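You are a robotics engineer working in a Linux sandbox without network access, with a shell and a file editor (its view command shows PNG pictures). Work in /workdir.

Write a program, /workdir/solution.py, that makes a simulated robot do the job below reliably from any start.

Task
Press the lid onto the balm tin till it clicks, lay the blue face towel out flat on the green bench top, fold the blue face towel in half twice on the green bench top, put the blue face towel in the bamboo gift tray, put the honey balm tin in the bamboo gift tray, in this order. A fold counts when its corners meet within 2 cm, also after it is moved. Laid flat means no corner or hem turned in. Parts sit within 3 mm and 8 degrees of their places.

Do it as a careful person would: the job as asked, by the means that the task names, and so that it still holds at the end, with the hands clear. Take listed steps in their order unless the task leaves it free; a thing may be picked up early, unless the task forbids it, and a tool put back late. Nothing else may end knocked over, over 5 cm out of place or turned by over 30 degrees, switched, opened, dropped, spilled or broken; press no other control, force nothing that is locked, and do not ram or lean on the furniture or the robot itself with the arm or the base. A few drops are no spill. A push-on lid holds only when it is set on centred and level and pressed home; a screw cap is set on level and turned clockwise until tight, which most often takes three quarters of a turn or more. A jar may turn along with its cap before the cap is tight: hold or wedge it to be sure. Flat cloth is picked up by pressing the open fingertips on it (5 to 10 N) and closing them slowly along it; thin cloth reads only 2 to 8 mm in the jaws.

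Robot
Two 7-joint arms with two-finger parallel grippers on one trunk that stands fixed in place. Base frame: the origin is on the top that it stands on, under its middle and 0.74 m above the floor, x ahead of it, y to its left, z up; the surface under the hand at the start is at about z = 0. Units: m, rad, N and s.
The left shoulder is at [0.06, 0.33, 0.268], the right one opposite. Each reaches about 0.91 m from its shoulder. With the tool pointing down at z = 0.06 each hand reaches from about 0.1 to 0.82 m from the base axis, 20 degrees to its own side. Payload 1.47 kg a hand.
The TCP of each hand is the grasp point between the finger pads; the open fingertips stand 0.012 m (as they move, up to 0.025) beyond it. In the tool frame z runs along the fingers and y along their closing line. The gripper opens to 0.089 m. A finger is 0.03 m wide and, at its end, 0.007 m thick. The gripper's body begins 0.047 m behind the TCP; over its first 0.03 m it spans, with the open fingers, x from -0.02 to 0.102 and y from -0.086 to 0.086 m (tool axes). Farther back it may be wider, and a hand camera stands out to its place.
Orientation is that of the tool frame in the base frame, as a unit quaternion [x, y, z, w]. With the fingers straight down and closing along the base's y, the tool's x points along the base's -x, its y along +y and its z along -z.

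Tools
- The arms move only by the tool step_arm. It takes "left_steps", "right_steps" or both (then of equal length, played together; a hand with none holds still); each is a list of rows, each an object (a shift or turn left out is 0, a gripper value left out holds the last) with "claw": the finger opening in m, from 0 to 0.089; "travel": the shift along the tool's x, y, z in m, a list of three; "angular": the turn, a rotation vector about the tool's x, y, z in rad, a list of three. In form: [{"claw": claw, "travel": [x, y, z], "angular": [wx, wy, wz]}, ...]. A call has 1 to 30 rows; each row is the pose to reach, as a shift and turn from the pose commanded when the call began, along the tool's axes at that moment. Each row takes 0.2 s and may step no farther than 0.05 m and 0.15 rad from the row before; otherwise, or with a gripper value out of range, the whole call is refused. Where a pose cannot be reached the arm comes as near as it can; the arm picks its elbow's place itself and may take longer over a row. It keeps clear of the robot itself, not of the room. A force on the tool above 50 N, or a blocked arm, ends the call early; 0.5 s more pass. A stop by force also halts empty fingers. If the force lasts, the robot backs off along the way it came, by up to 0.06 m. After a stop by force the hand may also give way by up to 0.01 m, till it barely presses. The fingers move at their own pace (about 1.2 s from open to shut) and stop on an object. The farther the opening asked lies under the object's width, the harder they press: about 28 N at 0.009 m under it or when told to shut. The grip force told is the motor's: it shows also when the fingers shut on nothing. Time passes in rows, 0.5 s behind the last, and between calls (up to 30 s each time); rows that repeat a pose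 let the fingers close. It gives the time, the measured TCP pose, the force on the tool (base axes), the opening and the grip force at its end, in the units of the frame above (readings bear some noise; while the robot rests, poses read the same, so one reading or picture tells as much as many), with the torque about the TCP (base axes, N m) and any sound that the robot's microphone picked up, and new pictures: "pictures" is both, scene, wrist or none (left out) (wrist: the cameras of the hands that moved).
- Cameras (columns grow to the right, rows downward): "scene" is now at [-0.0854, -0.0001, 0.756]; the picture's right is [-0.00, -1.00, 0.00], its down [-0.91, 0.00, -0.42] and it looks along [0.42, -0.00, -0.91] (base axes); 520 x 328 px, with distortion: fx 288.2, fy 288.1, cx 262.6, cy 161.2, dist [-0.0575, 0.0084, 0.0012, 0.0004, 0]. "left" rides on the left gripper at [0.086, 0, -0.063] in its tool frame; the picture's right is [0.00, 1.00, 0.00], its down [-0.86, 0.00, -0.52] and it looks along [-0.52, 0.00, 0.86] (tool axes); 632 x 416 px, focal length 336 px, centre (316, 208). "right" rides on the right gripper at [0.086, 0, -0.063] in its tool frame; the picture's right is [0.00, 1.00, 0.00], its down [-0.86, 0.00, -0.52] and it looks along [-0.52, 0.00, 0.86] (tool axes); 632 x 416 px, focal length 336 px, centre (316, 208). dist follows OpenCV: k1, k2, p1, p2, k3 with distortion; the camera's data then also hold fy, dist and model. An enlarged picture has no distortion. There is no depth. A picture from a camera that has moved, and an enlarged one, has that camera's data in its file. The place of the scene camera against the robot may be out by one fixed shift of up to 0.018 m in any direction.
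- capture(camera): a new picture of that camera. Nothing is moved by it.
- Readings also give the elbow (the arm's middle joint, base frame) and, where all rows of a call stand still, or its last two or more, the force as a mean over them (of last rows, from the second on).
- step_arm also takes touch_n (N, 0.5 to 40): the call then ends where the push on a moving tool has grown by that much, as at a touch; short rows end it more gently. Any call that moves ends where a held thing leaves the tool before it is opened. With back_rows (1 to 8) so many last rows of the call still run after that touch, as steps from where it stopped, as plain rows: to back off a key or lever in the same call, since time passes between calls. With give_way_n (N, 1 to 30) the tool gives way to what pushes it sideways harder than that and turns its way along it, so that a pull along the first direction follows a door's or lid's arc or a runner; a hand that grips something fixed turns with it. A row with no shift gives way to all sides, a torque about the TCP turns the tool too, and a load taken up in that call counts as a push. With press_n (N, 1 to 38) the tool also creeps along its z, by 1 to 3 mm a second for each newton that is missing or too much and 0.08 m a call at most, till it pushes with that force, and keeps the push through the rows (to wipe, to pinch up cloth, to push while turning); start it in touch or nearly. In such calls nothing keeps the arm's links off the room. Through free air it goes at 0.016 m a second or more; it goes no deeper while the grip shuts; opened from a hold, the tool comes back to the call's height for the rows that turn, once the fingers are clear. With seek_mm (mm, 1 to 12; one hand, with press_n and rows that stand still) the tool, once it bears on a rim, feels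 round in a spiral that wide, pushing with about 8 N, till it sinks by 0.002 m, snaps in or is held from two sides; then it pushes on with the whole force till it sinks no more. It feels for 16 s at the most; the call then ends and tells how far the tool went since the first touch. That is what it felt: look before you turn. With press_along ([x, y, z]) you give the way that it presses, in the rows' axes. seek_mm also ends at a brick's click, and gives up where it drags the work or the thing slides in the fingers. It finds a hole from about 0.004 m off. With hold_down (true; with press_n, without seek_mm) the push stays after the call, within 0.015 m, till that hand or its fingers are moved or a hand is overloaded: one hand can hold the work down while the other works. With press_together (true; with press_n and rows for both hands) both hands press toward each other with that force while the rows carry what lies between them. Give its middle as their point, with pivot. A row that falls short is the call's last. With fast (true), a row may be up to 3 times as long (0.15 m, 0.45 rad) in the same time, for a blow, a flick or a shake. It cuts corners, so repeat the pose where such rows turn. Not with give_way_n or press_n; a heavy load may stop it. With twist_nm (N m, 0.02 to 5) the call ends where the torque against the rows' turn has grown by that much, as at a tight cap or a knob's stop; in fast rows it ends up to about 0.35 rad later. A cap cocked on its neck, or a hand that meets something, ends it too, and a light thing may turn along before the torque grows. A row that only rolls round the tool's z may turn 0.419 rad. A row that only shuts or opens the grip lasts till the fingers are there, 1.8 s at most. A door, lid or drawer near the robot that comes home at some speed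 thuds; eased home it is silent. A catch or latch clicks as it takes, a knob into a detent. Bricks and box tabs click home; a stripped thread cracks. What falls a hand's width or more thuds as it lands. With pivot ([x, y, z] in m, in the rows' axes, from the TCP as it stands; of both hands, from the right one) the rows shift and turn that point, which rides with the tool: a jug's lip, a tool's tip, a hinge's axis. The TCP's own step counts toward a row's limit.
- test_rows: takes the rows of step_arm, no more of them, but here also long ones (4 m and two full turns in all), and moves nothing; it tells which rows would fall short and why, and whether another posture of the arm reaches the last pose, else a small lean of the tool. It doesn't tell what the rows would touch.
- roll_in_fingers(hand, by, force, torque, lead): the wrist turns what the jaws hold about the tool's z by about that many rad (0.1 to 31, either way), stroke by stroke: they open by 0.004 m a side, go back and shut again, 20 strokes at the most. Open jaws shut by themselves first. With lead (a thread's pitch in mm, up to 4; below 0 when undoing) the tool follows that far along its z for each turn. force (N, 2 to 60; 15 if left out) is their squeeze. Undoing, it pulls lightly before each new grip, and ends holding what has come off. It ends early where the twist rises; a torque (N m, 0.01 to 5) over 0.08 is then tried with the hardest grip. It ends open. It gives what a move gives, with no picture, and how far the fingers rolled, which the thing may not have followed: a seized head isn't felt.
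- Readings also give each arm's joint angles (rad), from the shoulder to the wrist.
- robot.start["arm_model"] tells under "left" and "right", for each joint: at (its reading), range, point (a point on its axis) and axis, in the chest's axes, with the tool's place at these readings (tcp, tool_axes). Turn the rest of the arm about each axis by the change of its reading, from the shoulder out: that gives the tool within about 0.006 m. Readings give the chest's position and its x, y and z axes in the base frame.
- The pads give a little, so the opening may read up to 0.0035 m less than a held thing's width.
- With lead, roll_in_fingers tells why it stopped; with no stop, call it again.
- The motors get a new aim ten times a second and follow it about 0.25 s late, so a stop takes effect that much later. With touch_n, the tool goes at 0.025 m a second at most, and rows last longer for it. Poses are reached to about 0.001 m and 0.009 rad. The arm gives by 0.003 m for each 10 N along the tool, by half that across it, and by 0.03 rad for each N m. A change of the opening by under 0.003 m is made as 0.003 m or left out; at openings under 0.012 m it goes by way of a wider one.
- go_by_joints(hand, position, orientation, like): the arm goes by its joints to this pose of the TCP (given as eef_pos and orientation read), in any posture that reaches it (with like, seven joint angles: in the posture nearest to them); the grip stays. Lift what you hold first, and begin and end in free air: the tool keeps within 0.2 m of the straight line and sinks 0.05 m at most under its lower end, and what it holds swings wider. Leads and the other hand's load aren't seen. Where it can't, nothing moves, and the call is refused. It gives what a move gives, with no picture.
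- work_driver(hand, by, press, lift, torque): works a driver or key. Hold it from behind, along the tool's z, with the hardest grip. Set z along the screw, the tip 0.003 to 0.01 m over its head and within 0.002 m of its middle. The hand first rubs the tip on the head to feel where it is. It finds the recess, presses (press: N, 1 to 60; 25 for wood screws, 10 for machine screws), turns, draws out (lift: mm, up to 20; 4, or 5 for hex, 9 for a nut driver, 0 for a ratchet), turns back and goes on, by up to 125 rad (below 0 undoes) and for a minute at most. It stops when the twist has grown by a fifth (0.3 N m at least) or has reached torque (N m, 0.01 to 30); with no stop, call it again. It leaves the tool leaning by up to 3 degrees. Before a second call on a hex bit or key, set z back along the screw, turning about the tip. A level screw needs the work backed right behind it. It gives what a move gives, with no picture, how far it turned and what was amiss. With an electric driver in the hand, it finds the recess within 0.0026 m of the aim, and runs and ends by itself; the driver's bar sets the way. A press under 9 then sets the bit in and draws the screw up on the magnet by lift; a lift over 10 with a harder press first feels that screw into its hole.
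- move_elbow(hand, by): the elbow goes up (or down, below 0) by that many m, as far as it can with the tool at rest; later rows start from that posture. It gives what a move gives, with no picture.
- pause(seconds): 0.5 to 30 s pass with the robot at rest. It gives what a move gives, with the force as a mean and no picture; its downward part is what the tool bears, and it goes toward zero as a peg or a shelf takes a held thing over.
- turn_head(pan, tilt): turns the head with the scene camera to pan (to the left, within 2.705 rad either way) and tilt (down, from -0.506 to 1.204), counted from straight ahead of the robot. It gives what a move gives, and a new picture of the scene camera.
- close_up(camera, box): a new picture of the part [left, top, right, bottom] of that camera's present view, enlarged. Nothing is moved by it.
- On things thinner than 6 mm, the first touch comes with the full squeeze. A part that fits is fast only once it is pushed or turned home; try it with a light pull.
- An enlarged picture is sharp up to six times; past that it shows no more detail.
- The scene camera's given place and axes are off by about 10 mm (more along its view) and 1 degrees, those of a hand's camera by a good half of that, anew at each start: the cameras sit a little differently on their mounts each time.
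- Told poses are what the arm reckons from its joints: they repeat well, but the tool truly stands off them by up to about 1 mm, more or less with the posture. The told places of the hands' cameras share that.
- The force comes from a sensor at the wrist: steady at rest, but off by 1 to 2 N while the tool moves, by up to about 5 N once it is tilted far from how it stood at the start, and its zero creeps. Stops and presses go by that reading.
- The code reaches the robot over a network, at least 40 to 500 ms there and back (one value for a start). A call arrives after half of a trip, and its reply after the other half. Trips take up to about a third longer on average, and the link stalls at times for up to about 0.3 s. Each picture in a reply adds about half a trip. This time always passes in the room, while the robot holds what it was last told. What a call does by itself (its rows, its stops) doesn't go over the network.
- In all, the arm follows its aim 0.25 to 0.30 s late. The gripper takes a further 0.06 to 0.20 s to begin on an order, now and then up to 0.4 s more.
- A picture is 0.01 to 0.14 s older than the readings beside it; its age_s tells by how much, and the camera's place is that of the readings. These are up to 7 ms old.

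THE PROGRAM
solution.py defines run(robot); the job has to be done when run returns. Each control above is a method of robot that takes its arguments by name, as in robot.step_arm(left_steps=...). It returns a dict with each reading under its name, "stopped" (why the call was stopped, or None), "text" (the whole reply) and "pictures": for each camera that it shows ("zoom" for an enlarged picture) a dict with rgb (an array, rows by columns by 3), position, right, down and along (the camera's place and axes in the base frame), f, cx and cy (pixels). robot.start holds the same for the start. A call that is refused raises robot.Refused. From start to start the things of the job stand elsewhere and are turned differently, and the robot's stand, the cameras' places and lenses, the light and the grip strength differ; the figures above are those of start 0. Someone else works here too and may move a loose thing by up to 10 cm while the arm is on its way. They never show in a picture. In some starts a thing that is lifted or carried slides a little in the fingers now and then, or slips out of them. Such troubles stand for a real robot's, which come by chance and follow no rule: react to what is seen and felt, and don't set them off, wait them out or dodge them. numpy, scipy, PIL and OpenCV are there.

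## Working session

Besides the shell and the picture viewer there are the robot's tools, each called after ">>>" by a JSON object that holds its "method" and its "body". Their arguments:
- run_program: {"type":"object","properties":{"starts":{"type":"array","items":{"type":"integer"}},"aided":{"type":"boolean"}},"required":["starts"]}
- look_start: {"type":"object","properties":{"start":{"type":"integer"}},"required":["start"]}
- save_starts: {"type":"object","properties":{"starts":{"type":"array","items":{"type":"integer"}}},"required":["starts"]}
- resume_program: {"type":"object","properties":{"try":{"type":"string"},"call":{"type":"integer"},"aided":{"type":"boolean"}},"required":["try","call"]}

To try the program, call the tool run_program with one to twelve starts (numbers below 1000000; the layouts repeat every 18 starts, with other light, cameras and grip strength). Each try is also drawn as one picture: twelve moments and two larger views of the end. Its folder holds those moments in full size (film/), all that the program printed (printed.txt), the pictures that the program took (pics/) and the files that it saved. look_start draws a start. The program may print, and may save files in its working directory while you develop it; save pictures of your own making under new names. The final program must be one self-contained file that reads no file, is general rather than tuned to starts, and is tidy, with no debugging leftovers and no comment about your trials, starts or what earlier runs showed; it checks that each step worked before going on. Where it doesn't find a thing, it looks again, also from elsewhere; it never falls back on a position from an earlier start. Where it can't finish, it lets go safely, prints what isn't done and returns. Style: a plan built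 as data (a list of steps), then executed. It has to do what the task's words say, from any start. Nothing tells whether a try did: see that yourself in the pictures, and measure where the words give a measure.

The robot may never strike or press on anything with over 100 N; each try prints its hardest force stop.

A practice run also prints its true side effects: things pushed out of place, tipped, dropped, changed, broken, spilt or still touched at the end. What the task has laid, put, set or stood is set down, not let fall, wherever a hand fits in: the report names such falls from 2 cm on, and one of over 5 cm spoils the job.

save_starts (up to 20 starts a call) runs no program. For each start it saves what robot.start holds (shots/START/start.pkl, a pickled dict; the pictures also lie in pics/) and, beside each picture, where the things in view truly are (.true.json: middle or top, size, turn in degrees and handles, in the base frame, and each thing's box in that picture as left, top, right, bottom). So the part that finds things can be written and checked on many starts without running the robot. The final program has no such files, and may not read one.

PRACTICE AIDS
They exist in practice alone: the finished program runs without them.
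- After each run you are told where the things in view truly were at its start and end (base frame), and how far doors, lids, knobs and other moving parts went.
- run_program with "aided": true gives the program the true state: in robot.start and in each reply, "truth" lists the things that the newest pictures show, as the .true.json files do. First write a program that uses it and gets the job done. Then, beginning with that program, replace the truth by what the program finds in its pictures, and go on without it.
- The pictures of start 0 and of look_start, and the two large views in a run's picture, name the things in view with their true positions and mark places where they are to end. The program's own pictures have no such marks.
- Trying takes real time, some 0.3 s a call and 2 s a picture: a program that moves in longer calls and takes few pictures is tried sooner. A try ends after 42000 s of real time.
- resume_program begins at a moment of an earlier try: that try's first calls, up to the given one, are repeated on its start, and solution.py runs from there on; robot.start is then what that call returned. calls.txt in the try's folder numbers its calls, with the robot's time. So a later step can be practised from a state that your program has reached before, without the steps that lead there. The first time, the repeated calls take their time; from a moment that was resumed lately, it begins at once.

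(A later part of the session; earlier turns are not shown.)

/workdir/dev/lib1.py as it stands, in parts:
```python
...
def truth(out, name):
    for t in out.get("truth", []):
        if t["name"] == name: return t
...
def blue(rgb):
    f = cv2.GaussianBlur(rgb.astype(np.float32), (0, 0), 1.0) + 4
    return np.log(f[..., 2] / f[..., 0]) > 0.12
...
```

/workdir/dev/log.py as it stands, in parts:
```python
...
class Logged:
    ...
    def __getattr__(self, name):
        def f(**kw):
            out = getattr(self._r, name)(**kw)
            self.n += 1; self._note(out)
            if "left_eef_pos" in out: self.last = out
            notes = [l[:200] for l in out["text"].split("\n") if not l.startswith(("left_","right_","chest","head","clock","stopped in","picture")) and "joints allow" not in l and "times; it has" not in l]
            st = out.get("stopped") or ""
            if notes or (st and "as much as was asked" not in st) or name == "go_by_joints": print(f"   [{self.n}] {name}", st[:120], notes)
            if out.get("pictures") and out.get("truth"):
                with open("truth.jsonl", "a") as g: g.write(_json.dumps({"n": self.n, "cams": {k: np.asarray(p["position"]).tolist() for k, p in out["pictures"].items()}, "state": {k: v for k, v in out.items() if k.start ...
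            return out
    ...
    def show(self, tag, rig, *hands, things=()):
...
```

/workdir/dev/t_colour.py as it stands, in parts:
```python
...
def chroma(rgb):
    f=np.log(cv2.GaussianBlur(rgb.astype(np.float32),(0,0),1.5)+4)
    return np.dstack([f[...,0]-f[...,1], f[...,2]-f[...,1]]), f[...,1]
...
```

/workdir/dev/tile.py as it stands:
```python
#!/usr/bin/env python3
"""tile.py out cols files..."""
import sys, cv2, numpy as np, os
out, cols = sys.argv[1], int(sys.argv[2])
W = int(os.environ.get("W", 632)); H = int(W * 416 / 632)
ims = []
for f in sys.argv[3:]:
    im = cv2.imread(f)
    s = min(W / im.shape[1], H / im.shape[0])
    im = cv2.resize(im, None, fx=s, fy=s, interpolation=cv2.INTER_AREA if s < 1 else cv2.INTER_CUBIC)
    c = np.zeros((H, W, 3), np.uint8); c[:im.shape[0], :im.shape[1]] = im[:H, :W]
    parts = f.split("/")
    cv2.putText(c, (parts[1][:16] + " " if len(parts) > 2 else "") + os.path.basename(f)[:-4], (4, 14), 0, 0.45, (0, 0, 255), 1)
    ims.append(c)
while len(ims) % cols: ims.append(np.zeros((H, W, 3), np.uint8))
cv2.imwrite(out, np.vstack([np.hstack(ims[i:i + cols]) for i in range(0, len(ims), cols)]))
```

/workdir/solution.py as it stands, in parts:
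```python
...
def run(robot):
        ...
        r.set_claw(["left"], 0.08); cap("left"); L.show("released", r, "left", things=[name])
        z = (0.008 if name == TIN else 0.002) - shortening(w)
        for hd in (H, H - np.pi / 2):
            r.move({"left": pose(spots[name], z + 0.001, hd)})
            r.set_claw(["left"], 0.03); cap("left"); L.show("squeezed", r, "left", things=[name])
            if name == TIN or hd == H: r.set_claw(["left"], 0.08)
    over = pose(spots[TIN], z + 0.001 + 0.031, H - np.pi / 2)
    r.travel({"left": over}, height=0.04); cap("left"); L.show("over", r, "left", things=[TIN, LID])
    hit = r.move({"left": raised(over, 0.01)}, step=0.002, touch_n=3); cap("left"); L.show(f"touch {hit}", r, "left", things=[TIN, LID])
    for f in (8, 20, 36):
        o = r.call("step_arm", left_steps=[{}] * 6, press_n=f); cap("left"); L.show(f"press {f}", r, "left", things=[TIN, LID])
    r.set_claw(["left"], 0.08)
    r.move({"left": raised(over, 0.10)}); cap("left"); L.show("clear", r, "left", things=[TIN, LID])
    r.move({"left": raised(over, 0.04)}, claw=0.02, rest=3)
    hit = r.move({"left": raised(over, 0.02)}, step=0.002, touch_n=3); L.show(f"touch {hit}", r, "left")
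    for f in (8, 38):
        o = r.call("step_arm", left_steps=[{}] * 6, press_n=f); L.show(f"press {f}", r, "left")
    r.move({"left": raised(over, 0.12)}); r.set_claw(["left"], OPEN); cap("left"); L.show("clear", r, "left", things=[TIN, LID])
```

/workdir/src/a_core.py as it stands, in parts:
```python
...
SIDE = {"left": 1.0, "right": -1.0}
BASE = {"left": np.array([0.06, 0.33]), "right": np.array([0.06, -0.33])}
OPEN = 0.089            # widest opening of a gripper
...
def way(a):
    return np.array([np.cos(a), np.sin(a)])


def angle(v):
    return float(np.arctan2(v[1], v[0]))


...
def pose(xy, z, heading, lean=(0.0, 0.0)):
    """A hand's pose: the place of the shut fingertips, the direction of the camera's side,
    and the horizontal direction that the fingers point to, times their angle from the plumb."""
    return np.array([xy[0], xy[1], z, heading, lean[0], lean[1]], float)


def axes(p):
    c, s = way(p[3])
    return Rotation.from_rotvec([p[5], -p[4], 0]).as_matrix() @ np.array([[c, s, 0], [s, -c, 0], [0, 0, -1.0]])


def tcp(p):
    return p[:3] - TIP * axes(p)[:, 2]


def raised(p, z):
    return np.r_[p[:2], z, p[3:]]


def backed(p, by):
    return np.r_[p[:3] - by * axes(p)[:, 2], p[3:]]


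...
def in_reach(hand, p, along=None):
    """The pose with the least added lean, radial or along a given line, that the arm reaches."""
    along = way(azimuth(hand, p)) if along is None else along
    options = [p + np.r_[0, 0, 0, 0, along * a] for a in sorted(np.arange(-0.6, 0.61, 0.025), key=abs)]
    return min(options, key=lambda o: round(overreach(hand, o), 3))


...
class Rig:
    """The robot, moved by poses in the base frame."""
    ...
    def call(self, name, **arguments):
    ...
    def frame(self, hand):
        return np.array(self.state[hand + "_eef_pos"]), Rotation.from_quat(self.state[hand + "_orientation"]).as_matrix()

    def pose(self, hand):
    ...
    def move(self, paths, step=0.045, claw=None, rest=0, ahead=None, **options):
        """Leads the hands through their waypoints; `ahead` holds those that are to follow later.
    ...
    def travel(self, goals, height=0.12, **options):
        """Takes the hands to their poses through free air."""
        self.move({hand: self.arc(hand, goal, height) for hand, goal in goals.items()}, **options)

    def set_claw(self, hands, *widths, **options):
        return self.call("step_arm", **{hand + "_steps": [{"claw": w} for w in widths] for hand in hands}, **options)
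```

```bash
cd /workdir; grep -v "capture  " runs/019_start11/printed.txt | cut -c1-260 | head -90; ls runs/019_start11; W=400 dev/tile.py v/a.png 4 $(ls runs/019_start11/pics/*.png | grep -v 000_ | head -n 24)
```

```text
   [1] go_by_joints  []
[9] t=18.3 real=17 surveyed | l [ 0.181  0.091  0.22  -1.101  0.002 -0.001] F[0.6, -0.3, -0.2] w=0.0888 g=0.0
      honey balm tin [0.252, 0.222, 0.022] tilt 0
      balm tin lid [0.2, 0.346, 0.012] tilt 13
[13] t=23.5 real=22 down False | l [ 0.252  0.222  0.011 -0.509  0.001 -0.002] F[0.2, 0.1, 0.4] w=0.0748 g=0.1
[15] t=24.9 real=24 gripped | l [ 0.252  0.222  0.011 -0.516  0.001 -0.002] F[-0.2, -0.1, 0.8] w=0.0508 g=27.8
      honey balm tin [0.252, 0.222, 0.022] tilt 0
[17] t=29.5 real=30 set True | l [ 0.301  0.035  0.002 -0.401 -0.    -0.002] F[0.2, 0.1, 0.1] w=0.0508 g=27.7
[19] t=30.9 real=31 released | l [ 0.3    0.035  0.002 -0.401 -0.    -0.002] F[-0.3, -0.3, -0.1] w=0.0796 g=0.1
      honey balm tin [0.3, 0.034, 0.013] tilt 0
[22] t=33.4 real=34 squeezed | l [ 0.3    0.035  0.007 -0.399 -0.    -0.002] F[0.2, 0.0, 0.7] w=0.0508 g=28.0
      honey balm tin [0.3, 0.035, 0.013] tilt 0
[26] t=39.5 real=40 squeezed | l [ 0.3    0.035  0.007 -1.967  0.001 -0.002] F[-0.2, -0.1, 1.2] w=0.0508 g=28.1
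      honey balm tin [0.3, 0.035, 0.013] tilt 0
[31] t=49.4 real=48 down False | l [ 0.194  0.345  0.011  0.115 -0.251 -0.035] F[-0.8, 0.0, 0.6] w=0.0744 g=0.1
[33] t=50.8 real=50 gripped | l [ 0.194  0.345  0.011  0.115 -0.249 -0.034] F[-0.6, 0.0, 0.7] w=0.054 g=27.5
      balm tin lid [0.2, 0.346, 0.012] tilt 13
[35] t=56.3 real=58 set True | l [ 0.294 -0.053  0.006 -0.406 -0.23   0.096] F[-0.5, -0.1, -0.1] w=0.054 g=27.8
[37] t=57.7 real=60 released | l [ 0.294 -0.053  0.006 -0.406 -0.23   0.096] F[-0.5, 0.3, 0.1] w=0.08 g=0.0
      balm tin lid [0.299, -0.055, 0.006] tilt 0
[40] t=60.3 real=63 squeezed | l [ 0.3   -0.055  0.001 -0.394 -0.    -0.002] F[-0.2, 0.0, -0.1] w=0.0536 g=28.0
      balm tin lid [0.299, -0.056, 0.006] tilt 0
[44] t=66.5 real=68 squeezed | l [ 0.299 -0.054  0.001 -1.972  0.001  0.003] F[-0.1, 0.4, 0.4] w=0.0536 g=27.7
      balm tin lid [0.299, -0.056, 0.006] tilt 0
[46] t=68.8 real=72 over | l [ 0.301  0.035  0.03  -1.972  0.001  0.003] F[-0.1, -0.3, -0.2] w=0.0536 g=27.8
      honey balm tin [0.3, 0.035, 0.013] tilt 0
      balm tin lid [0.3, 0.034, 0.036] tilt 0
[48] t=71.1 real=76 touch True | l [ 0.3    0.035  0.018 -1.972  0.001  0.003] F[0.3, -0.2, -0.2] w=0.0536 g=28.0
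      honey balm tin [0.3, 0.034, 0.013] tilt 0
      balm tin lid [0.3, 0.033, 0.024] tilt 0
[50] t=73.0 real=80 press 8 | l [ 0.301  0.033  0.018 -1.972  0.002  0.001] F[-0.5, 1.9, 8.6] w=0.0536 g=28.5
      honey balm tin [0.301, 0.033, 0.013] tilt 0
      balm tin lid [0.301, 0.032, 0.024] tilt 0
[52] t=74.9 real=83 press 20 | l [ 0.301  0.033  0.014 -1.977  0.002  0.001] F[-3.3, 3.6, 18.7] w=0.0532 g=28.2
      honey balm tin [0.301, 0.033, 0.013] tilt 0
      balm tin lid [0.301, 0.032, 0.023] tilt 0
   [53] step_arm stopped in row 6 (left hand): the force on the tool passed its limit at 61 N (the readings are from after the stop); the ['heard: snap', 'stops so far: 1, the hardest at 61 N']
[54] t=76.7 real=86 press 36 | l [ 0.301  0.033 -0.002 -1.972  0.001  0.003] F[-0.1, 0.5, 1.4] w=0.0528 g=28.0
      honey balm tin [0.301, 0.033, 0.013] tilt 0
      balm tin lid [0.301, 0.033, 0.022] tilt 0
   [55] step_arm  ['stops so far: 1, the hardest at 61 N']
   [56] step_arm  ['stops so far: 1, the hardest at 61 N']
[57] t=79.4 real=89 clear | l [ 0.299  0.035  0.1   -1.972  0.003 -0.001] F[-0.1, 0.1, -0.1] w=0.08 g=0.0
      honey balm tin [0.301, 0.033, 0.013] tilt 0
      balm tin lid [0.301, 0.033, 0.022] tilt 0
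   [58] step_arm  ['stops so far: 1, the hardest at 61 N']
   [59] step_arm stopped in row 7 (left hand): the force on the tool changed by as much as was asked; the commanded pose now lies on the  ['stops so far: 1, the hardest at 61 N']
[59] t=83.2 real=92 touch True | l [ 0.301  0.035  0.029 -1.974 -0.002 -0.001] F[0.2, -0.7, 1.1] w=0.02 g=0.1
   [60] step_arm  ['stops so far: 1, the hardest at 61 N']
[60] t=85.0 real=94 press 8 | l [ 0.301  0.035  0.029 -1.972  0.002  0.001] F[0.4, 2.4, 8.0] w=0.02 g=0.1
   [61] step_arm  ['stops so far: 1, the hardest at 61 N']
[61] t=87.6 real=97 press 38 | l [ 0.303  0.032  0.027 -1.974 -0.001  0.002] F[-3.5, 7.2, 36.8] w=0.0232 g=7.7
   [62] step_arm stopped in row 2 (left hand): the held thing left the tool; the commanded pose is now the measured one ['stops so far: 1, the hardest at 61 N']
Traceback (most recent call last):
  File "solution.py", line 345, in run
    r.move({"left": raised(over, 0.12)}); r.set_claw(["left"], OPEN); cap("left"); L.show("clear", r, "left", things=[TIN, LID])
    ~~~~~~^^^^^^^^^^^^^^^^^^^^^^^^^^^^^^
  File "solution.py", line 240, in move
    raise Trouble(stopped)
<run_path>.Trouble: stopped in row 2 (left hand): the held thing left the tool; the commanded pose is now the measured one
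calls.txt
film
film.png
pics
printed.txt
solution.py
truth.jsonl
```

View /workdir/v/a.png

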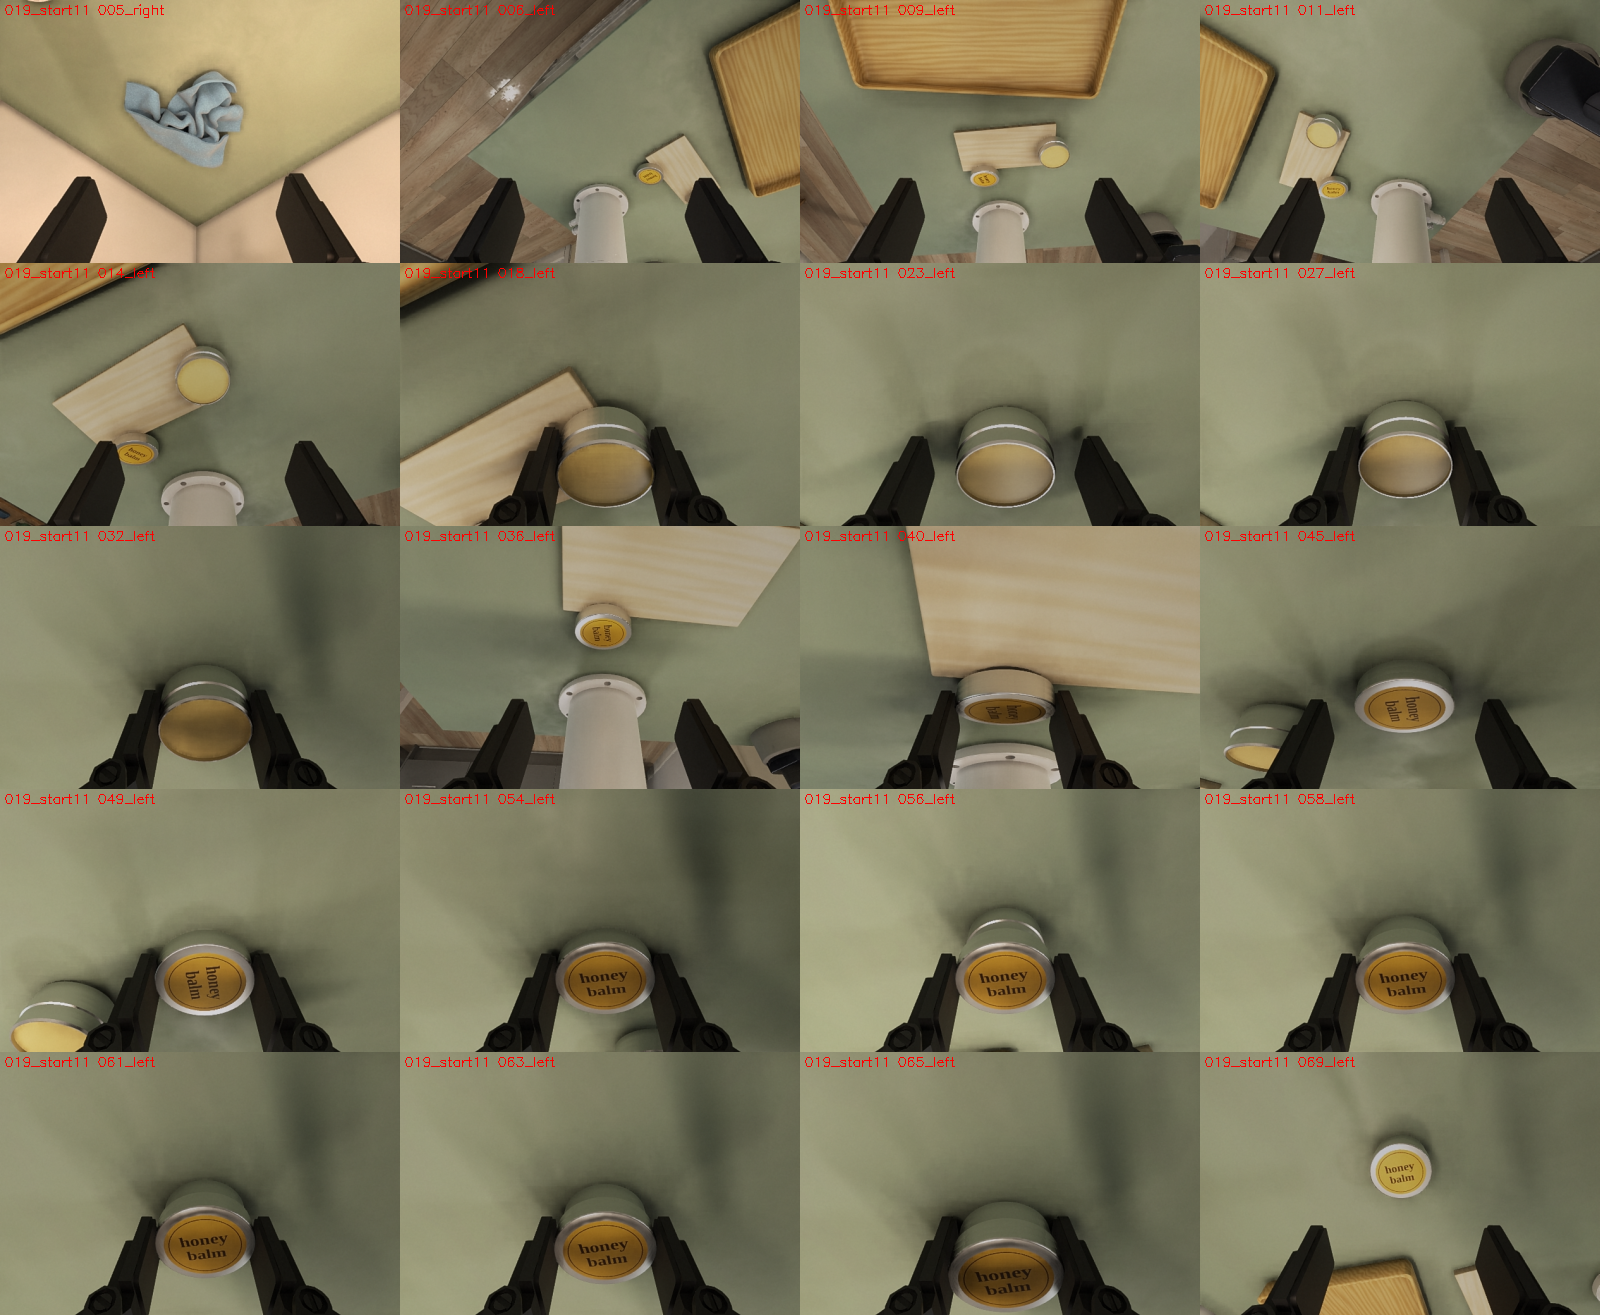

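```bash
cd /workdir; cat src/a_core.py dev/log.py - > solution.py <<'EOF'
TIN, LID = "honey balm tin", "balm tin lid"
def run(robot):
    L = Logged(robot); r = Rig(L); r.walls = np.array([0.69, -0.59])
    def cap(h): return L.capture(camera=h)
    over = pose((0.3, 0.035), 0.03, -0.4 - np.pi / 2)
    r.set_claw(["left"], 0.08)
    r.move({"left": raised(over, 0.10)}); cap("left"); L.show("clear", r, "left", things=[TIN, LID])
    r.move({"left": raised(over, 0.05)}, claw=0.0, rest=4)
    hit = r.move({"left": raised(over, 0.02)}, step=0.003, touch_n=3); L.show(f"touch {hit}", r, "left")
    for f in (5, 12, 18, 24, 30, 38, 5):
        o = r.call("step_arm", left_steps=[{}] * 5, press_n=f); L.show(f"press {f}", r, "left")
        if "heard" in o["text"]: print(o["text"], {k: v for k, v in o.items() if k not in ("text", "pictures", "truth")})
    r.move({"left": raised(over, 0.12)}); r.set_claw(["left"], OPEN); cap("left"); L.show("clear", r, "left", things=[TIN, LID])
    # reach near the own base
    for az in (-2.1, -1.5, -0.8, 0.0, 1.0):
      for rad in (0.12, 0.135):
        c = BASE["left"] + rad * way(az)
        for dh in (0, 0.6, -0.6):
            g = in_reach("left", pose(c, 0.003, az + dh), way(az + dh))
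            if dh == 0 and rad == 0.12: r.travel({"left": backed(g, 0.1)})
            place, tool = r.frame("left")
            rows = [dict(travel=(tool.T @ (tcp(p) - place)).tolist(), angular=Rotation.from_matrix(tool.T @ axes(p)).as_rotvec().tolist(), claw=0.075) for p in (backed(g, 0.1), backed(g, 0.05), g)]
            o = robot.test_rows(left_steps=rows)
            print(az, rad, dh, np.round(np.linalg.norm(g[4:]), 2), o["text"][:260].replace("\n", " "))
EOF
```

```text
(no output)
```

>>> {"method": "resume_program", "body": {"try": "019_start11", "call": 50, "aided": true}}

```text
start 11: the program ran to its end; ended at 114 s after 51 calls; force stops 0; side effects: none; picture: runs/020_start11/film.png
truly, at the start (base frame, m): balm tin lid middle [0.2, 0.346, 0.012], turned -168.0 degrees; blue face towel middle [0.423, -0.347, 0.021], its own corners [[0.429, -0.239, 0.017], [0.511, -0.291, 0.003], [0.494, -0.311, 0.015], [0.277, -0.379, 0.003]], 26% lying open; green bench top top [0.314, 0.005, 0.0], turned -90.0 degrees; bamboo gift tray inside top [0.476, 0.315, 0.005], turned -9.0 degrees; honey balm tin middle [0.252, 0.222, 0.022], turned -105.0 degrees; balm board middle [0.257, 0.3, 0.005], turned -90.0 degrees; bamboo gift tray middle [0.476, 0.315, 0.014], turned -9.0 degrees
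truly, at the end (base frame, m): balm tin lid middle [0.301, 0.031, 0.022], turned 166.0 degrees; blue face towel middle [0.423, -0.347, 0.021], its own corners [[0.429, -0.239, 0.017], [0.511, -0.291, 0.003], [0.494, -0.311, 0.015], [0.277, -0.379, 0.003]], 26% lying open; green bench top top [0.314, 0.005, 0.0], turned -90.0 degrees; bamboo gift tray inside top [0.476, 0.315, 0.005], turned -9.0 degrees; honey balm tin middle [0.301, 0.031, 0.013], turned -98.0 degrees; balm board middle [0.257, 0.3, 0.005], turned -90.0 degrees; bamboo gift tray middle [0.476, 0.315, 0.014], turned -9.0 degrees
es': [-0.506, 0.305, 1.34, 2.539, -0.548, 0.604, -0.682], 'left_elbow': [0.1719, 0.333, 0.5441], 'right_eef_pos': [0.3594, -0.3298, 0.334], 'right_orientation': [1.0, 0.0, 0.0, 0.001], 'right_wrist_force': [0.2, 0.2, -0.2], 'right_mean force': [0.17, 0.05, -0.08], 'right_ft_torque': [-0.03, 0.04, 0.0], 'right_width': 0.0888, 'right_gripper_force': 0.1, 'right_joint angles': [-1.093, -0.897, 0.67, 2.246, 0.508, 1.658, -0.583], 'right_elbow': [-0.005, -0.1351, 0.4831], "left joints allow a turn about the tool's z of": [2.793, -4.014], 'chest position': [0.0, 0.0, 0.2678], 'chest axes': [[1.0, 0.0, 0.0002], [0.0, 1.0, 0.0], [-0.0002, 0.0, 1.0]], 'head pan, tilt': [-0.002, 1.112], 'heard': 'snap'}
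[10] t=88.5 real=20 press 30 | l [ 0.301  0.034  0.028 -1.972  0.001  0.003] F[-4.7, 7.0, 28.6] w=0.0 g=22.2
[11] t=90.1 real=22 press 38 | l [ 0.301  0.033  0.028 -1.974  0.001  0.005] F[-6.6, 10.0, 36.3] w=0.0 g=22.0
[12] t=91.7 real=24 press 5 | l [ 0.3    0.035  0.028 -1.974  0.001  0.003] F[-1.7, 1.3, 6.7] w=0.0 g=22.6
   [15] capture  ['taken']
[15] t=94.9 real=28 clear | l [ 0.3    0.036  0.118 -1.972  0.002  0.001] F[-0.1, -0.1, 0.0] w=0.0888 g=0.0
      honey balm tin [0.301, 0.031, 0.013] tilt 0
      balm tin lid [0.301, 0.031, 0.022] tilt 0
   [16] go_by_joints  []
-2.1 0.12 0 0.32 every row is in reach
-2.1 0.12 0.6 0.37 every row is in reach
-2.1 0.12 -0.6 0.37 every row is in reach
-2.1 0.135 0 0.27 every row is in reach
-2.1 0.135 0.6 0.3 every row is in reach
-2.1 0.135 -0.6 0.3 every row is in reach
-1.5 0.12 0 0.32 every row is in reach
-1.5 0.12 0.6 0.37 every row is in reach
-1.5 0.12 -0.6 0.37 every row is in reach
-1.5 0.135 0 0.27 every row is in reach
-1.5 0.135 0.6 0.3 every row is in reach
-1.5 0.135 -0.6 0.3 every row is in reach
-0.8 0.12 0 0.32 every row is in reach
-0.8 0.12 0.6 0.37 every row is in reach
-0.8 0.12 -0.6 0.37 every row is in reach
-0.8 0.135 0 0.27 every row is in reach
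-0.8 0.135 0.6 0.3 every row is in reach
-0.8 0.135 -0.6 0.3 every row is in reach
0.0 0.12 0 0.32 every row is in reach
0.0 0.12 0.6 0.37 every row is in reach
0.0 0.12 -0.6 0.37 every row is in reach
0.0 0.135 0 0.27 every row is in reach
0.0 0.135 0.6 0.3 every row is in reach
0.0 0.135 -0.6 0.3 every row is in reach
1.0 0.12 0 0.32 every row is in reach
1.0 0.12 0.6 0.37 every row is in reach
1.0 0.12 -0.6 0.37 every row is in reach
1.0 0.135 0 0.27 every row is in reach
1.0 0.135 0.6 0.3 every row is in reach
1.0 0.135 -0.6 0.3 every row is in reach
```

```bash
cd /workdir; cut -c1-700 runs/020_start11/printed.txt | head -70
```

```text
   [3] capture  ['taken']
[3] t=76.0 real=4 clear | l [ 0.299  0.036  0.096 -1.967 -0.002 -0.004] F[0.4, -0.5, -0.3] w=0.0796 g=0.0
      honey balm tin [0.301, 0.033, 0.013] tilt 0
      balm tin lid [0.301, 0.032, 0.024] tilt 0
[5] t=80.5 real=8 touch True | l [ 0.3    0.035  0.029 -1.972  0.001 -0.002] F[-0.3, 0.0, 0.9] w=0.0 g=21.6
[6] t=82.1 real=10 press 5 | l [ 0.301  0.035  0.029 -1.972  0.     0.   ] F[-1.0, 1.3, 4.8] w=0.0 g=21.8
[7] t=83.7 real=13 press 12 | l [ 0.301  0.034  0.029 -1.972  0.002  0.001] F[-1.8, 3.1, 14.0] w=0.0 g=22.1
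[8] t=85.3 real=15 press 18 | l [ 0.301  0.034  0.028 -1.972  0.002  0.001] F[-2.5, 4.8, 17.6] w=0.0 g=21.6
   [9] step_arm  ['heard: snap']
[9] t=86.9 real=17 press 24 | l [ 0.301  0.034  0.028 -1.972  0.001  0.003] F[-3.3, 4.8, 21.4] w=0.0 g=22.1
clock: 86.9
left_eef_pos: [0.3014, 0.0338, 0.0522]
left_orientation: [-0.552, 0.834, 0.001, 0.001]
left_wrist_force: [-3.3, 4.8, 21.4]
left_mean force: [-3.59, 6.2, 23.24]
left_ft_torque: [0.14, 0.11, -0.01]
left_width: 0.0
left_gripper_force: 22.1
left_joint angles: [-0.506, 0.305, 1.34, 2.539, -0.548, 0.604, -0.682]
left_elbow: [0.1719, 0.333, 0.5441]
right_eef_pos: [0.3594, -0.3298, 0.334]
right_orientation: [1.0, 0.0, 0.0, 0.001]
right_wrist_force: [0.2, 0.2, -0.2]
right_mean force: [0.17, 0.05, -0.08]
right_ft_torque: [-0.03, 0.04, 0.0]
right_width: 0.0888
right_gripper_force: 0.1
right_joint angles: [-1.093, -0.897, 0.67, 2.246, 0.508, 1.658, -0.583]
right_elbow: [-0.005, -0.1351, 0.4831]
left joints allow a turn about the tool's z of: [2.793, -4.014]
chest position: [0.0, 0.0, 0.2678]
chest axes: [[1.0, 0.0, 0.0002], [0.0, 1.0, 0.0], [-0.0002, 0.0, 1.0]]
head pan, tilt: [-0.002, 1.112]
heard: snap {'stopped': None, 'clock': 86.9, 'left_eef_pos': [0.3014, 0.0338, 0.0522], 'left_orientation': [-0.552, 0.834, 0.001, 0.001], 'left_wrist_force': [-3.3, 4.8, 21.4], 'left_mean force': [-3.59, 6.2, 23.24], 'left_ft_torque': [0.14, 0.11, -0.01], 'left_width': 0.0, 'left_gripper_force': 22.1, 'left_joint angles': [-0.506, 0.305, 1.34, 2.539, -0.548, 0.604, -0.682], 'left_elbow': [0.1719, 0.333, 0.5441], 'right_eef_pos': [0.3594, -0.3298, 0.334], 'right_orientation': [1.0, 0.0, 0.0, 0.001], 'right_wrist_force': [0.2, 0.2, -0.2], 'right_mean force': [0.17, 0.05, -0.08], 'right_ft_torque': [-0.03, 0.04, 0.0], 'right_width': 0.0888,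 'right_gripper_force': 0.1, 'right_joint angles': [-1.
[10] t=88.5 real=20 press 30 | l [ 0.301  0.034  0.028 -1.972  0.001  0.003] F[-4.7, 7.0, 28.6] w=0.0 g=22.2
[11] t=90.1 real=22 press 38 | l [ 0.301  0.033  0.028 -1.974  0.001  0.005] F[-6.6, 10.0, 36.3] w=0.0 g=22.0
[12] t=91.7 real=24 press 5 | l [ 0.3    0.035  0.028 -1.974  0.001  0.003] F[-1.7, 1.3, 6.7] w=0.0 g=22.6
   [15] capture  ['taken']
[15] t=94.9 real=28 clear | l [ 0.3    0.036  0.118 -1.972  0.002  0.001] F[-0.1, -0.1, 0.0] w=0.0888 g=0.0
      honey balm tin [0.301, 0.031, 0.013] tilt 0
      balm tin lid [0.301, 0.031, 0.022] tilt 0
   [16] go_by_joints  []
-2.1 0.12 0 0.32 every row is in reach
-2.1 0.12 0.6 0.37 every row is in reach
-2.1 0.12 -0.6 0.37 every row is in reach
-2.1 0.135 0 0.27 every row is in reach
-2.1 0.135 0.6 0.3 every row is in reach
-2.1 0.135 -0.6 0.3 every row is in reach
-1.5 0.12 0 0.32 every row is in reach
-1.5 0.12 0.6 0.37 every row is in reach
-1.5 0.12 -0.6 0.37 every row is in reach
-1.5 0.135 0 0.27 every row is in reach
-1.5 0.135 0.6 0.3 every row is in reach
-1.5 0.135 -0.6 0.3 every row is in reach
-0.8 0.12 0 0.32 every row is in reach
-0.8 0.12 0.6 0.37 every row is in reach
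-0.8 0.12 -0.6 0.37 every row is in reach
-0.8 0.135 0 0.27 every row is in reach
-0.8 0.135 0.6 0.3 every row is in reach
-0.8 0.135 -0.6 0.3 every row is in reach
0.0 0.12 0 0.32 every row is in reach
0.0 0.12 0.6 0.37 every row is in reach
0.0 0.12 -0.6 0.37 every row is in reach
0.0 0.135 0 0.27 every row is in reach
0.0 0.135 0.6 0.3 every row is in reach
0.0 0.135 -0.6 0.3 every row is in reach
1.0 0.12 0 0.32 every row is in reach
1.0 0.12 0.6 0.37 every row is in reach
1.0 0.12 -0.6 0.37 every row is in reach
1.0 0.135 0 0.27 every row is in reach
```

```bash
cd /workdir
cat > src/b_sight.py <<'EOF'


# ---------------------------------------------------------------- sight

CELL = 0.003                                # the bench is mapped in cells of this size
GRID = np.stack(np.meshgrid(np.arange(-0.12, 0.9, CELL), np.arange(-1.0, 0.85, CELL), indexing="ij"), -1)
FINGERTIPS = np.array([[-0.0492, 0.0225, 0.101], [0.0492, 0.0225, 0.101]])  # open, in a true hand camera's axes
TRAY_RIM, TRAY_FLOOR = 0.028, 0.005
YELLOW_RADIUS = {"lid": 0.0213, "tin": 0.0237}      # of the lid's label and of the balm


def cell(xy):
    index = np.round((np.asarray(xy)[..., :2] - GRID[0, 0]) / CELL).astype(int)
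    return index[..., 0].clip(0, GRID.shape[0] - 1), index[..., 1].clip(0, GRID.shape[1] - 1)


def opened(mask, size):
    return cv2.morphologyEx(mask.astype(np.uint8), cv2.MORPH_OPEN, np.ones((size, size))) > 0


def grown(mask, size):
    return cv2.dilate(mask.astype(np.uint8), np.ones((size, size))) > 0


def outlines(mask):
    """The outer outlines in a mask, the largest first."""
    found = cv2.findContours(mask.astype(np.uint8), cv2.RETR_EXTERNAL, cv2.CHAIN_APPROX_NONE)[0]
    return [c[:, 0] for c in sorted(found, key=cv2.contourArea, reverse=True)]


def finger_mask(rgb):
    """The black fingers, which enter a hand camera's picture from below."""
    grey = cv2.GaussianBlur(rgb.mean(2, dtype=np.float32), (0, 0), 0.7)
    dark, light = np.percentile(grey[-40:], 6), np.median(grey[:len(grey) * 3 // 4])
    _, labels = cv2.connectedComponents(opened(grey < dark + 0.4 * (light - dark), 5).astype(np.uint8))
    return np.isin(labels, labels[-1]) & (labels > 0)


def mount_error(picture):
    """A hand camera's shift and turn on its mount, from where it sees the open fingertips; None if it doesn't."""
    rows, columns = np.nonzero(finger_mask(picture["rgb"]))
    seen = []
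    for half in (columns < picture["cx"], columns >= picture["cx"]):
        if half.sum() < 2000:
            return None
        end = half & (rows < rows[half].min() + 4)
        seen.append([columns[end].mean() - picture["cx"], rows[end].mean() - 1.5 - picture["cy"]])

    def misfit(error):
        points = Rotation.from_rotvec(-error[3:]).apply(FINGERTIPS - error[:3])
        pixels = picture["f"] * points[:, :2] / points[:, 2:]
        return np.r_[(pixels - seen).ravel() / 0.5, error / [0.004, 0.004, 0.008, 0.006, 0.006, 0.006]]

    fit = least_squares(misfit, np.zeros(6))
    return fit.x if fit.cost < 14 else None


def commonest(colours, guess):
    for _ in range(6):
        near = colours[np.linalg.norm(colours - guess, axis=1) < 0.07]
        guess = near.mean(0) if len(near) > 200 else guess
    return guess


class View:
    """A hand camera's picture with its corrected place, and its colours as against the bench's."""

    def __init__(self, picture, mount, tint):
        told = np.array([picture["right"], picture["down"], picture["along"]]).T
        self.place = picture["position"] + told @ mount[:3]
        self.axes = told @ Rotation.from_rotvec(mount[3:]).as_matrix()
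        self.focal, self.centre = picture["f"], np.array([picture["cx"], picture["cy"]])
        logs = np.log(cv2.GaussianBlur(picture["rgb"].astype(np.float32), (0, 0), 1.0) + 6)
        self.light, chroma = logs.mean(2), logs[..., [0, 2]] - logs[..., 1:2]
        self.known = ~grown(finger_mask(picture["rgb"]), 7)
        if tint is None:
            near = np.stack([self.from_above(chroma[..., i]) for i in (0, 1)], -1)[
                self.from_above(self.known) & (GRID[..., 0] < 0.55) & (np.abs(GRID[..., 1]) < 0.45)]
            tint = commonest(near, np.median(near, axis=0))
        self.tint = tint
        self.red, self.blue = np.moveaxis(chroma - tint, -1, 0).astype(np.float32)
        self.bench = (np.hypot(self.red, self.blue) < 0.11) & self.known

    def rays(self, pixels):
        return np.c_[(np.atleast_2d(pixels) - self.centre) / self.focal, np.ones(len(np.atleast_2d(pixels)))] @ self.axes.T

    def ground(self, pixels, z):
        rays = self.rays(pixels)
        return self.place[:2] + rays[:, :2] * (z - self.place[2]) / rays[:, 2:]

    def pixels(self, xy, z):
        seen = (np.concatenate([xy, np.full(xy.shape[:-1] + (1,), z)], -1) - self.place) @ self.axes
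        return (self.centre + self.focal * seen[..., :2] / np.maximum(seen[..., 2:], 1e-3)).astype(np.float32)

    def from_above(self, layer, z=0.0, points=GRID):
        """A layer of the picture sampled at an array of points on a level plane."""
        sample = cv2.remap(layer.astype(np.float32), self.pixels(points, z).clip(-9, 9999), None, cv2.INTER_LINEAR)
        return sample > 0.5 if layer.dtype == bool else sample

    def cut_off(self, outline):
        """Which points of an outline lie at the picture's border or at the fingers."""
        rim = grown(~np.pad(self.known, 1), 7)[1:-1, 1:-1]
        return rim[outline[:, 1], outline[:, 0]]


def find_walls(view):
    """Where the bench ends ahead and to the right."""
    votes = 2.0 * view.from_above(view.bench) - view.from_above(view.known & (view.blue - view.red < 0.3))
    votes = votes * (GRID[..., 0] > 0.1) * (GRID[..., 1] < 0.0)
    within = np.cumsum(np.cumsum(votes, 0)[:, ::-1], 1)[:, ::-1]
    corner = GRID[np.unravel_index(within.argmax(), within.shape)]
    return corner if corner[0] > 0.45 and corner[1] < -0.4 else None


def find_tray(view):
    """The tray's middle, the direction of its length (to the left), its size and whether all of it was in view."""
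    for outline in outlines(opened((view.red - view.blue > 0.3) & (view.blue < -0.12) & view.known, 3))[:1]:
        middle, size, turn = cv2.minAreaRect(view.ground(outline, TRAY_RIM).astype(np.float32))
        length = way(np.radians(turn) + (size[1] > size[0]) * np.pi / 2)
        if min(size) > 0.08:
            return {"middle": np.array(middle), "length": length * np.sign(length[1]), "size": np.sort(size),
                    "whole": not view.cut_off(outline).any()}
    return None


def fit_disc(view, outline, radius):
    """The middle in space of a round face of known radius, its slope and the outline's misfit."""
    rays = view.rays(outline)

    def misfit(disc):
        normal = np.r_[-disc[3:], 1]
        points = view.place + rays * ((disc[:3] - view.place) @ normal / (rays @ normal))[:, None]
        return np.r_[np.linalg.norm(points - disc[:3], axis=1) - radius, 0.008 * disc[3:]] / 0.0005

    fit = least_squares(misfit, np.r_[view.ground(outline, 0.02).mean(0), 0.02, 0, 0], loss="soft_l1")
    return fit.x[:3], fit.x[3:], 0.0005 * np.sqrt(np.mean(fit.fun ** 2))


def find_discs(view):
    """The yellow faces in view: the lid's label, which bears print, and the balm in the open tin."""
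    found = {}
    for level in (0.07, 0.12, 0.19, 0.28, 0.4, 0.55):
        for outline in outlines(opened((view.blue < -level) & view.known, 3)):
            extent = np.sort(cv2.minAreaRect(view.ground(outline, 0.02).astype(np.float32))[1])
            if not 0.025 < extent[0] <= extent[1] < 0.07 or len(outline) < 50 or view.cut_off(outline).mean() > 0.1:
                continue
            hull = np.zeros(view.light.shape, np.uint8)
            cv2.fillConvexPoly(hull, cv2.convexHull(outline), 1)
            depth = cv2.distanceTransform(hull, cv2.DIST_L2, 3)
            face = depth > 0.35 * depth.max()
            print_depth = np.percentile(view.light[face], 75) - np.percentile(view.light[face], 5)
            kind = "lid" if print_depth > 0.12 else "tin"
            rim = outlines(hull)[0]
            place, slope, error = fit_disc(view, rim, YELLOW_RADIUS[kind])
            doubt = abs(level + 0.45 * np.median(view.blue[face]))
            if error < 0.001 and -0.005 < place[2] < 0.055 and doubt < found.get(kind, {"doubt": 1})["doubt"]:
                found[kind] = {"place": place, "slope": slope, "doubt": doubt, "dbg": (print_depth, error, level, -np.median(view.blue[face]))}
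    return found
EOF
cat > dev/data.py <<'EOF'
import json,glob,os,sys,numpy as np,cv2
def load_src(*names):
    ns={}
    exec("".join(open(f).read() for f in sorted(glob.glob('/workdir/src/*.py'))),ns); return ns
def pic(f):
    d=json.load(open(f[:-4]+'.json')); d={k:(np.array(v) if isinstance(v,list) else v) for k,v in d.items()}
    d['rgb']=np.ascontiguousarray(cv2.imread(f)[...,::-1]); return d
def run_pics(run):
    """yields (file, hand, picture, truth dict, state)"""
    T=[json.loads(l) for l in open(run+'/truth.jsonl')] if os.path.exists(run+'/truth.jsonl') else []
    i=0; known={}
    for f in sorted(glob.glob(run+'/pics/*.png'),key=lambda f:int(os.path.basename(f).split('_')[0])):
        h=f[:-4].split('_')[-1]
        if not os.path.exists(f[:-4]+'.json'): continue
        p=pic(f); st=None
        for j in range(i,len(T)):
            if h in T[j]['cams'] and np.abs(np.array(T[j]['cams'][h])-p['position']).max()<1e-6:
                for k in range(i,j+1):
                    for t in T[k]['truth']: known[t['name']]=t
                st=T[j]; i=j+(len(T[j]['cams'])==1); break
        yield f,h,p,dict(known),st
EOF
cat > dev/t_sight.py <<'EOF'
import sys; sys.path.insert(0,'/workdir/dev')
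from data import *
globals().update(load_src())
np.set_printoptions(precision=1,suppress=True,linewidth=200)
for run in sys.argv[1:]:
    mounts,tints={},{}
    for f,h,p,T,st in run_pics(run):
        if h not in SIDE: continue
        if mounts.get(h) is None:
            mounts[h]=mount_error(p); print(h,'mount',None if mounts[h] is None else mounts[h]*1000)
            if st is None: continue
        v=View(p,mounts[h],tints.get(h)); first=h not in tints; tints[h]=v.tint
        s=os.path.basename(f)
        if first: s+=f" tint {v.tint*100}"
        if h=='right' and first:
            b=T['green bench top']['top']; s+=f" walls {(find_walls(v)-[b[0]+.3775,b[1]-.595])*1000}"
        if h=='left':
            t=find_tray(v)
            if t and t['whole']: s+=f" tray {(t['middle']-T['bamboo gift tray']['centre'][:2])*1000} {t['size']*1000} {np.degrees(angle(t['length']))-90-T['bamboo gift tray']['yaw']:.1f}"
            for k,d in find_discs(v).items():
                t=T['balm tin lid' if k=='lid' else 'honey balm tin']
                s+=f" | {k} {(d['place']-t['centre'])*1000} tilt {np.degrees(np.arctan(np.linalg.norm(d['slope']))):.0f}/{t['tilt']} print {d['dbg'][0]:.2f} err {d['dbg'][1]*1000:.2f} lv {d['dbg'][2]}/{d['dbg'][3]:.2f}"
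        print(s)
EOF
time python3 dev/t_sight.py runs/019_start11
```

```text
left mount [-2.6 -0.4 -3.5  0.  -0.2  2.8]
right mount [ 4.4  2.5  2.8 -0.5  3.8 12.2]
005_right.png tint [  9.5 -31.6] walls [-4.5 -2. ]
006_left.png tint [ -0.4 -22.9] | lid [-4.4 -3.7  2.5] tilt 14/13 print 0.32 err 0.56 lv 0.4/0.84
009_left.png | tin [-15.3  -3.9  -3.6] tilt 1/0 print 0.02 err 0.38 lv 0.12/0.22 | lid [-16.9   3.   -8.1] tilt 14/13 print 0.37 err 0.60 lv 0.4/0.88
011_left.png | tin [ 0.9 11.8 -0.4] tilt 1/0 print 0.02 err 0.49 lv 0.07/0.16 | lid [-2.5  7.4  0.7] tilt 13/13 print 0.27 err 0.54 lv 0.28/0.74
014_left.png | tin [-4.7  2.9  3.7] tilt 1/0 print 0.06 err 0.21 lv 0.12/0.22
018_left.png
023_left.png | lid [ 103.7 -312.    16.7] tilt 0/13 print 0.30 err 0.28 lv 0.07/0.09
027_left.png
032_left.png
036_left.png | lid [-4.6 -0.6  2.9] tilt 13/13 print 0.38 err 0.27 lv 0.4/0.86
040_left.png
045_left.png | lid [1.1 0.2 6.5] tilt 1/0 print 0.40 err 0.19 lv 0.28/0.53
049_left.png | lid [1.2 0.8 7. ] tilt 1/0 print 0.60 err 0.14 lv 0.28/0.58
054_left.png | lid [-0.9 -0.5  7.4] tilt 0/0 print 0.78 err 0.14 lv 0.28/0.72
056_left.png | lid [-1.  -1.4  6.9] tilt 0/0 print 0.81 err 0.15 lv 0.28/0.75
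058_left.png | lid [-0.9 -0.6  7.1] tilt 0/0 print 0.82 err 0.15 lv 0.28/0.75
061_left.png | lid [-1.3 -0.4  6.5] tilt 0/0 print 0.83 err 0.14 lv 0.4/0.76
063_left.png | lid [-1.  -0.6  7.4] tilt 0/0 print 0.84 err 0.15 lv 0.28/0.74
065_left.png | lid [-0.8 -0.9  7.1] tilt 0/0 print 0.75 err 0.12 lv 0.28/0.62
069_left.png | lid [-0.6  0.8  5.9] tilt 1/0 print 0.54 err 0.16 lv 0.28/0.55
real	0m2.426s
user	0m2.056s
sys	0m0.242s
```

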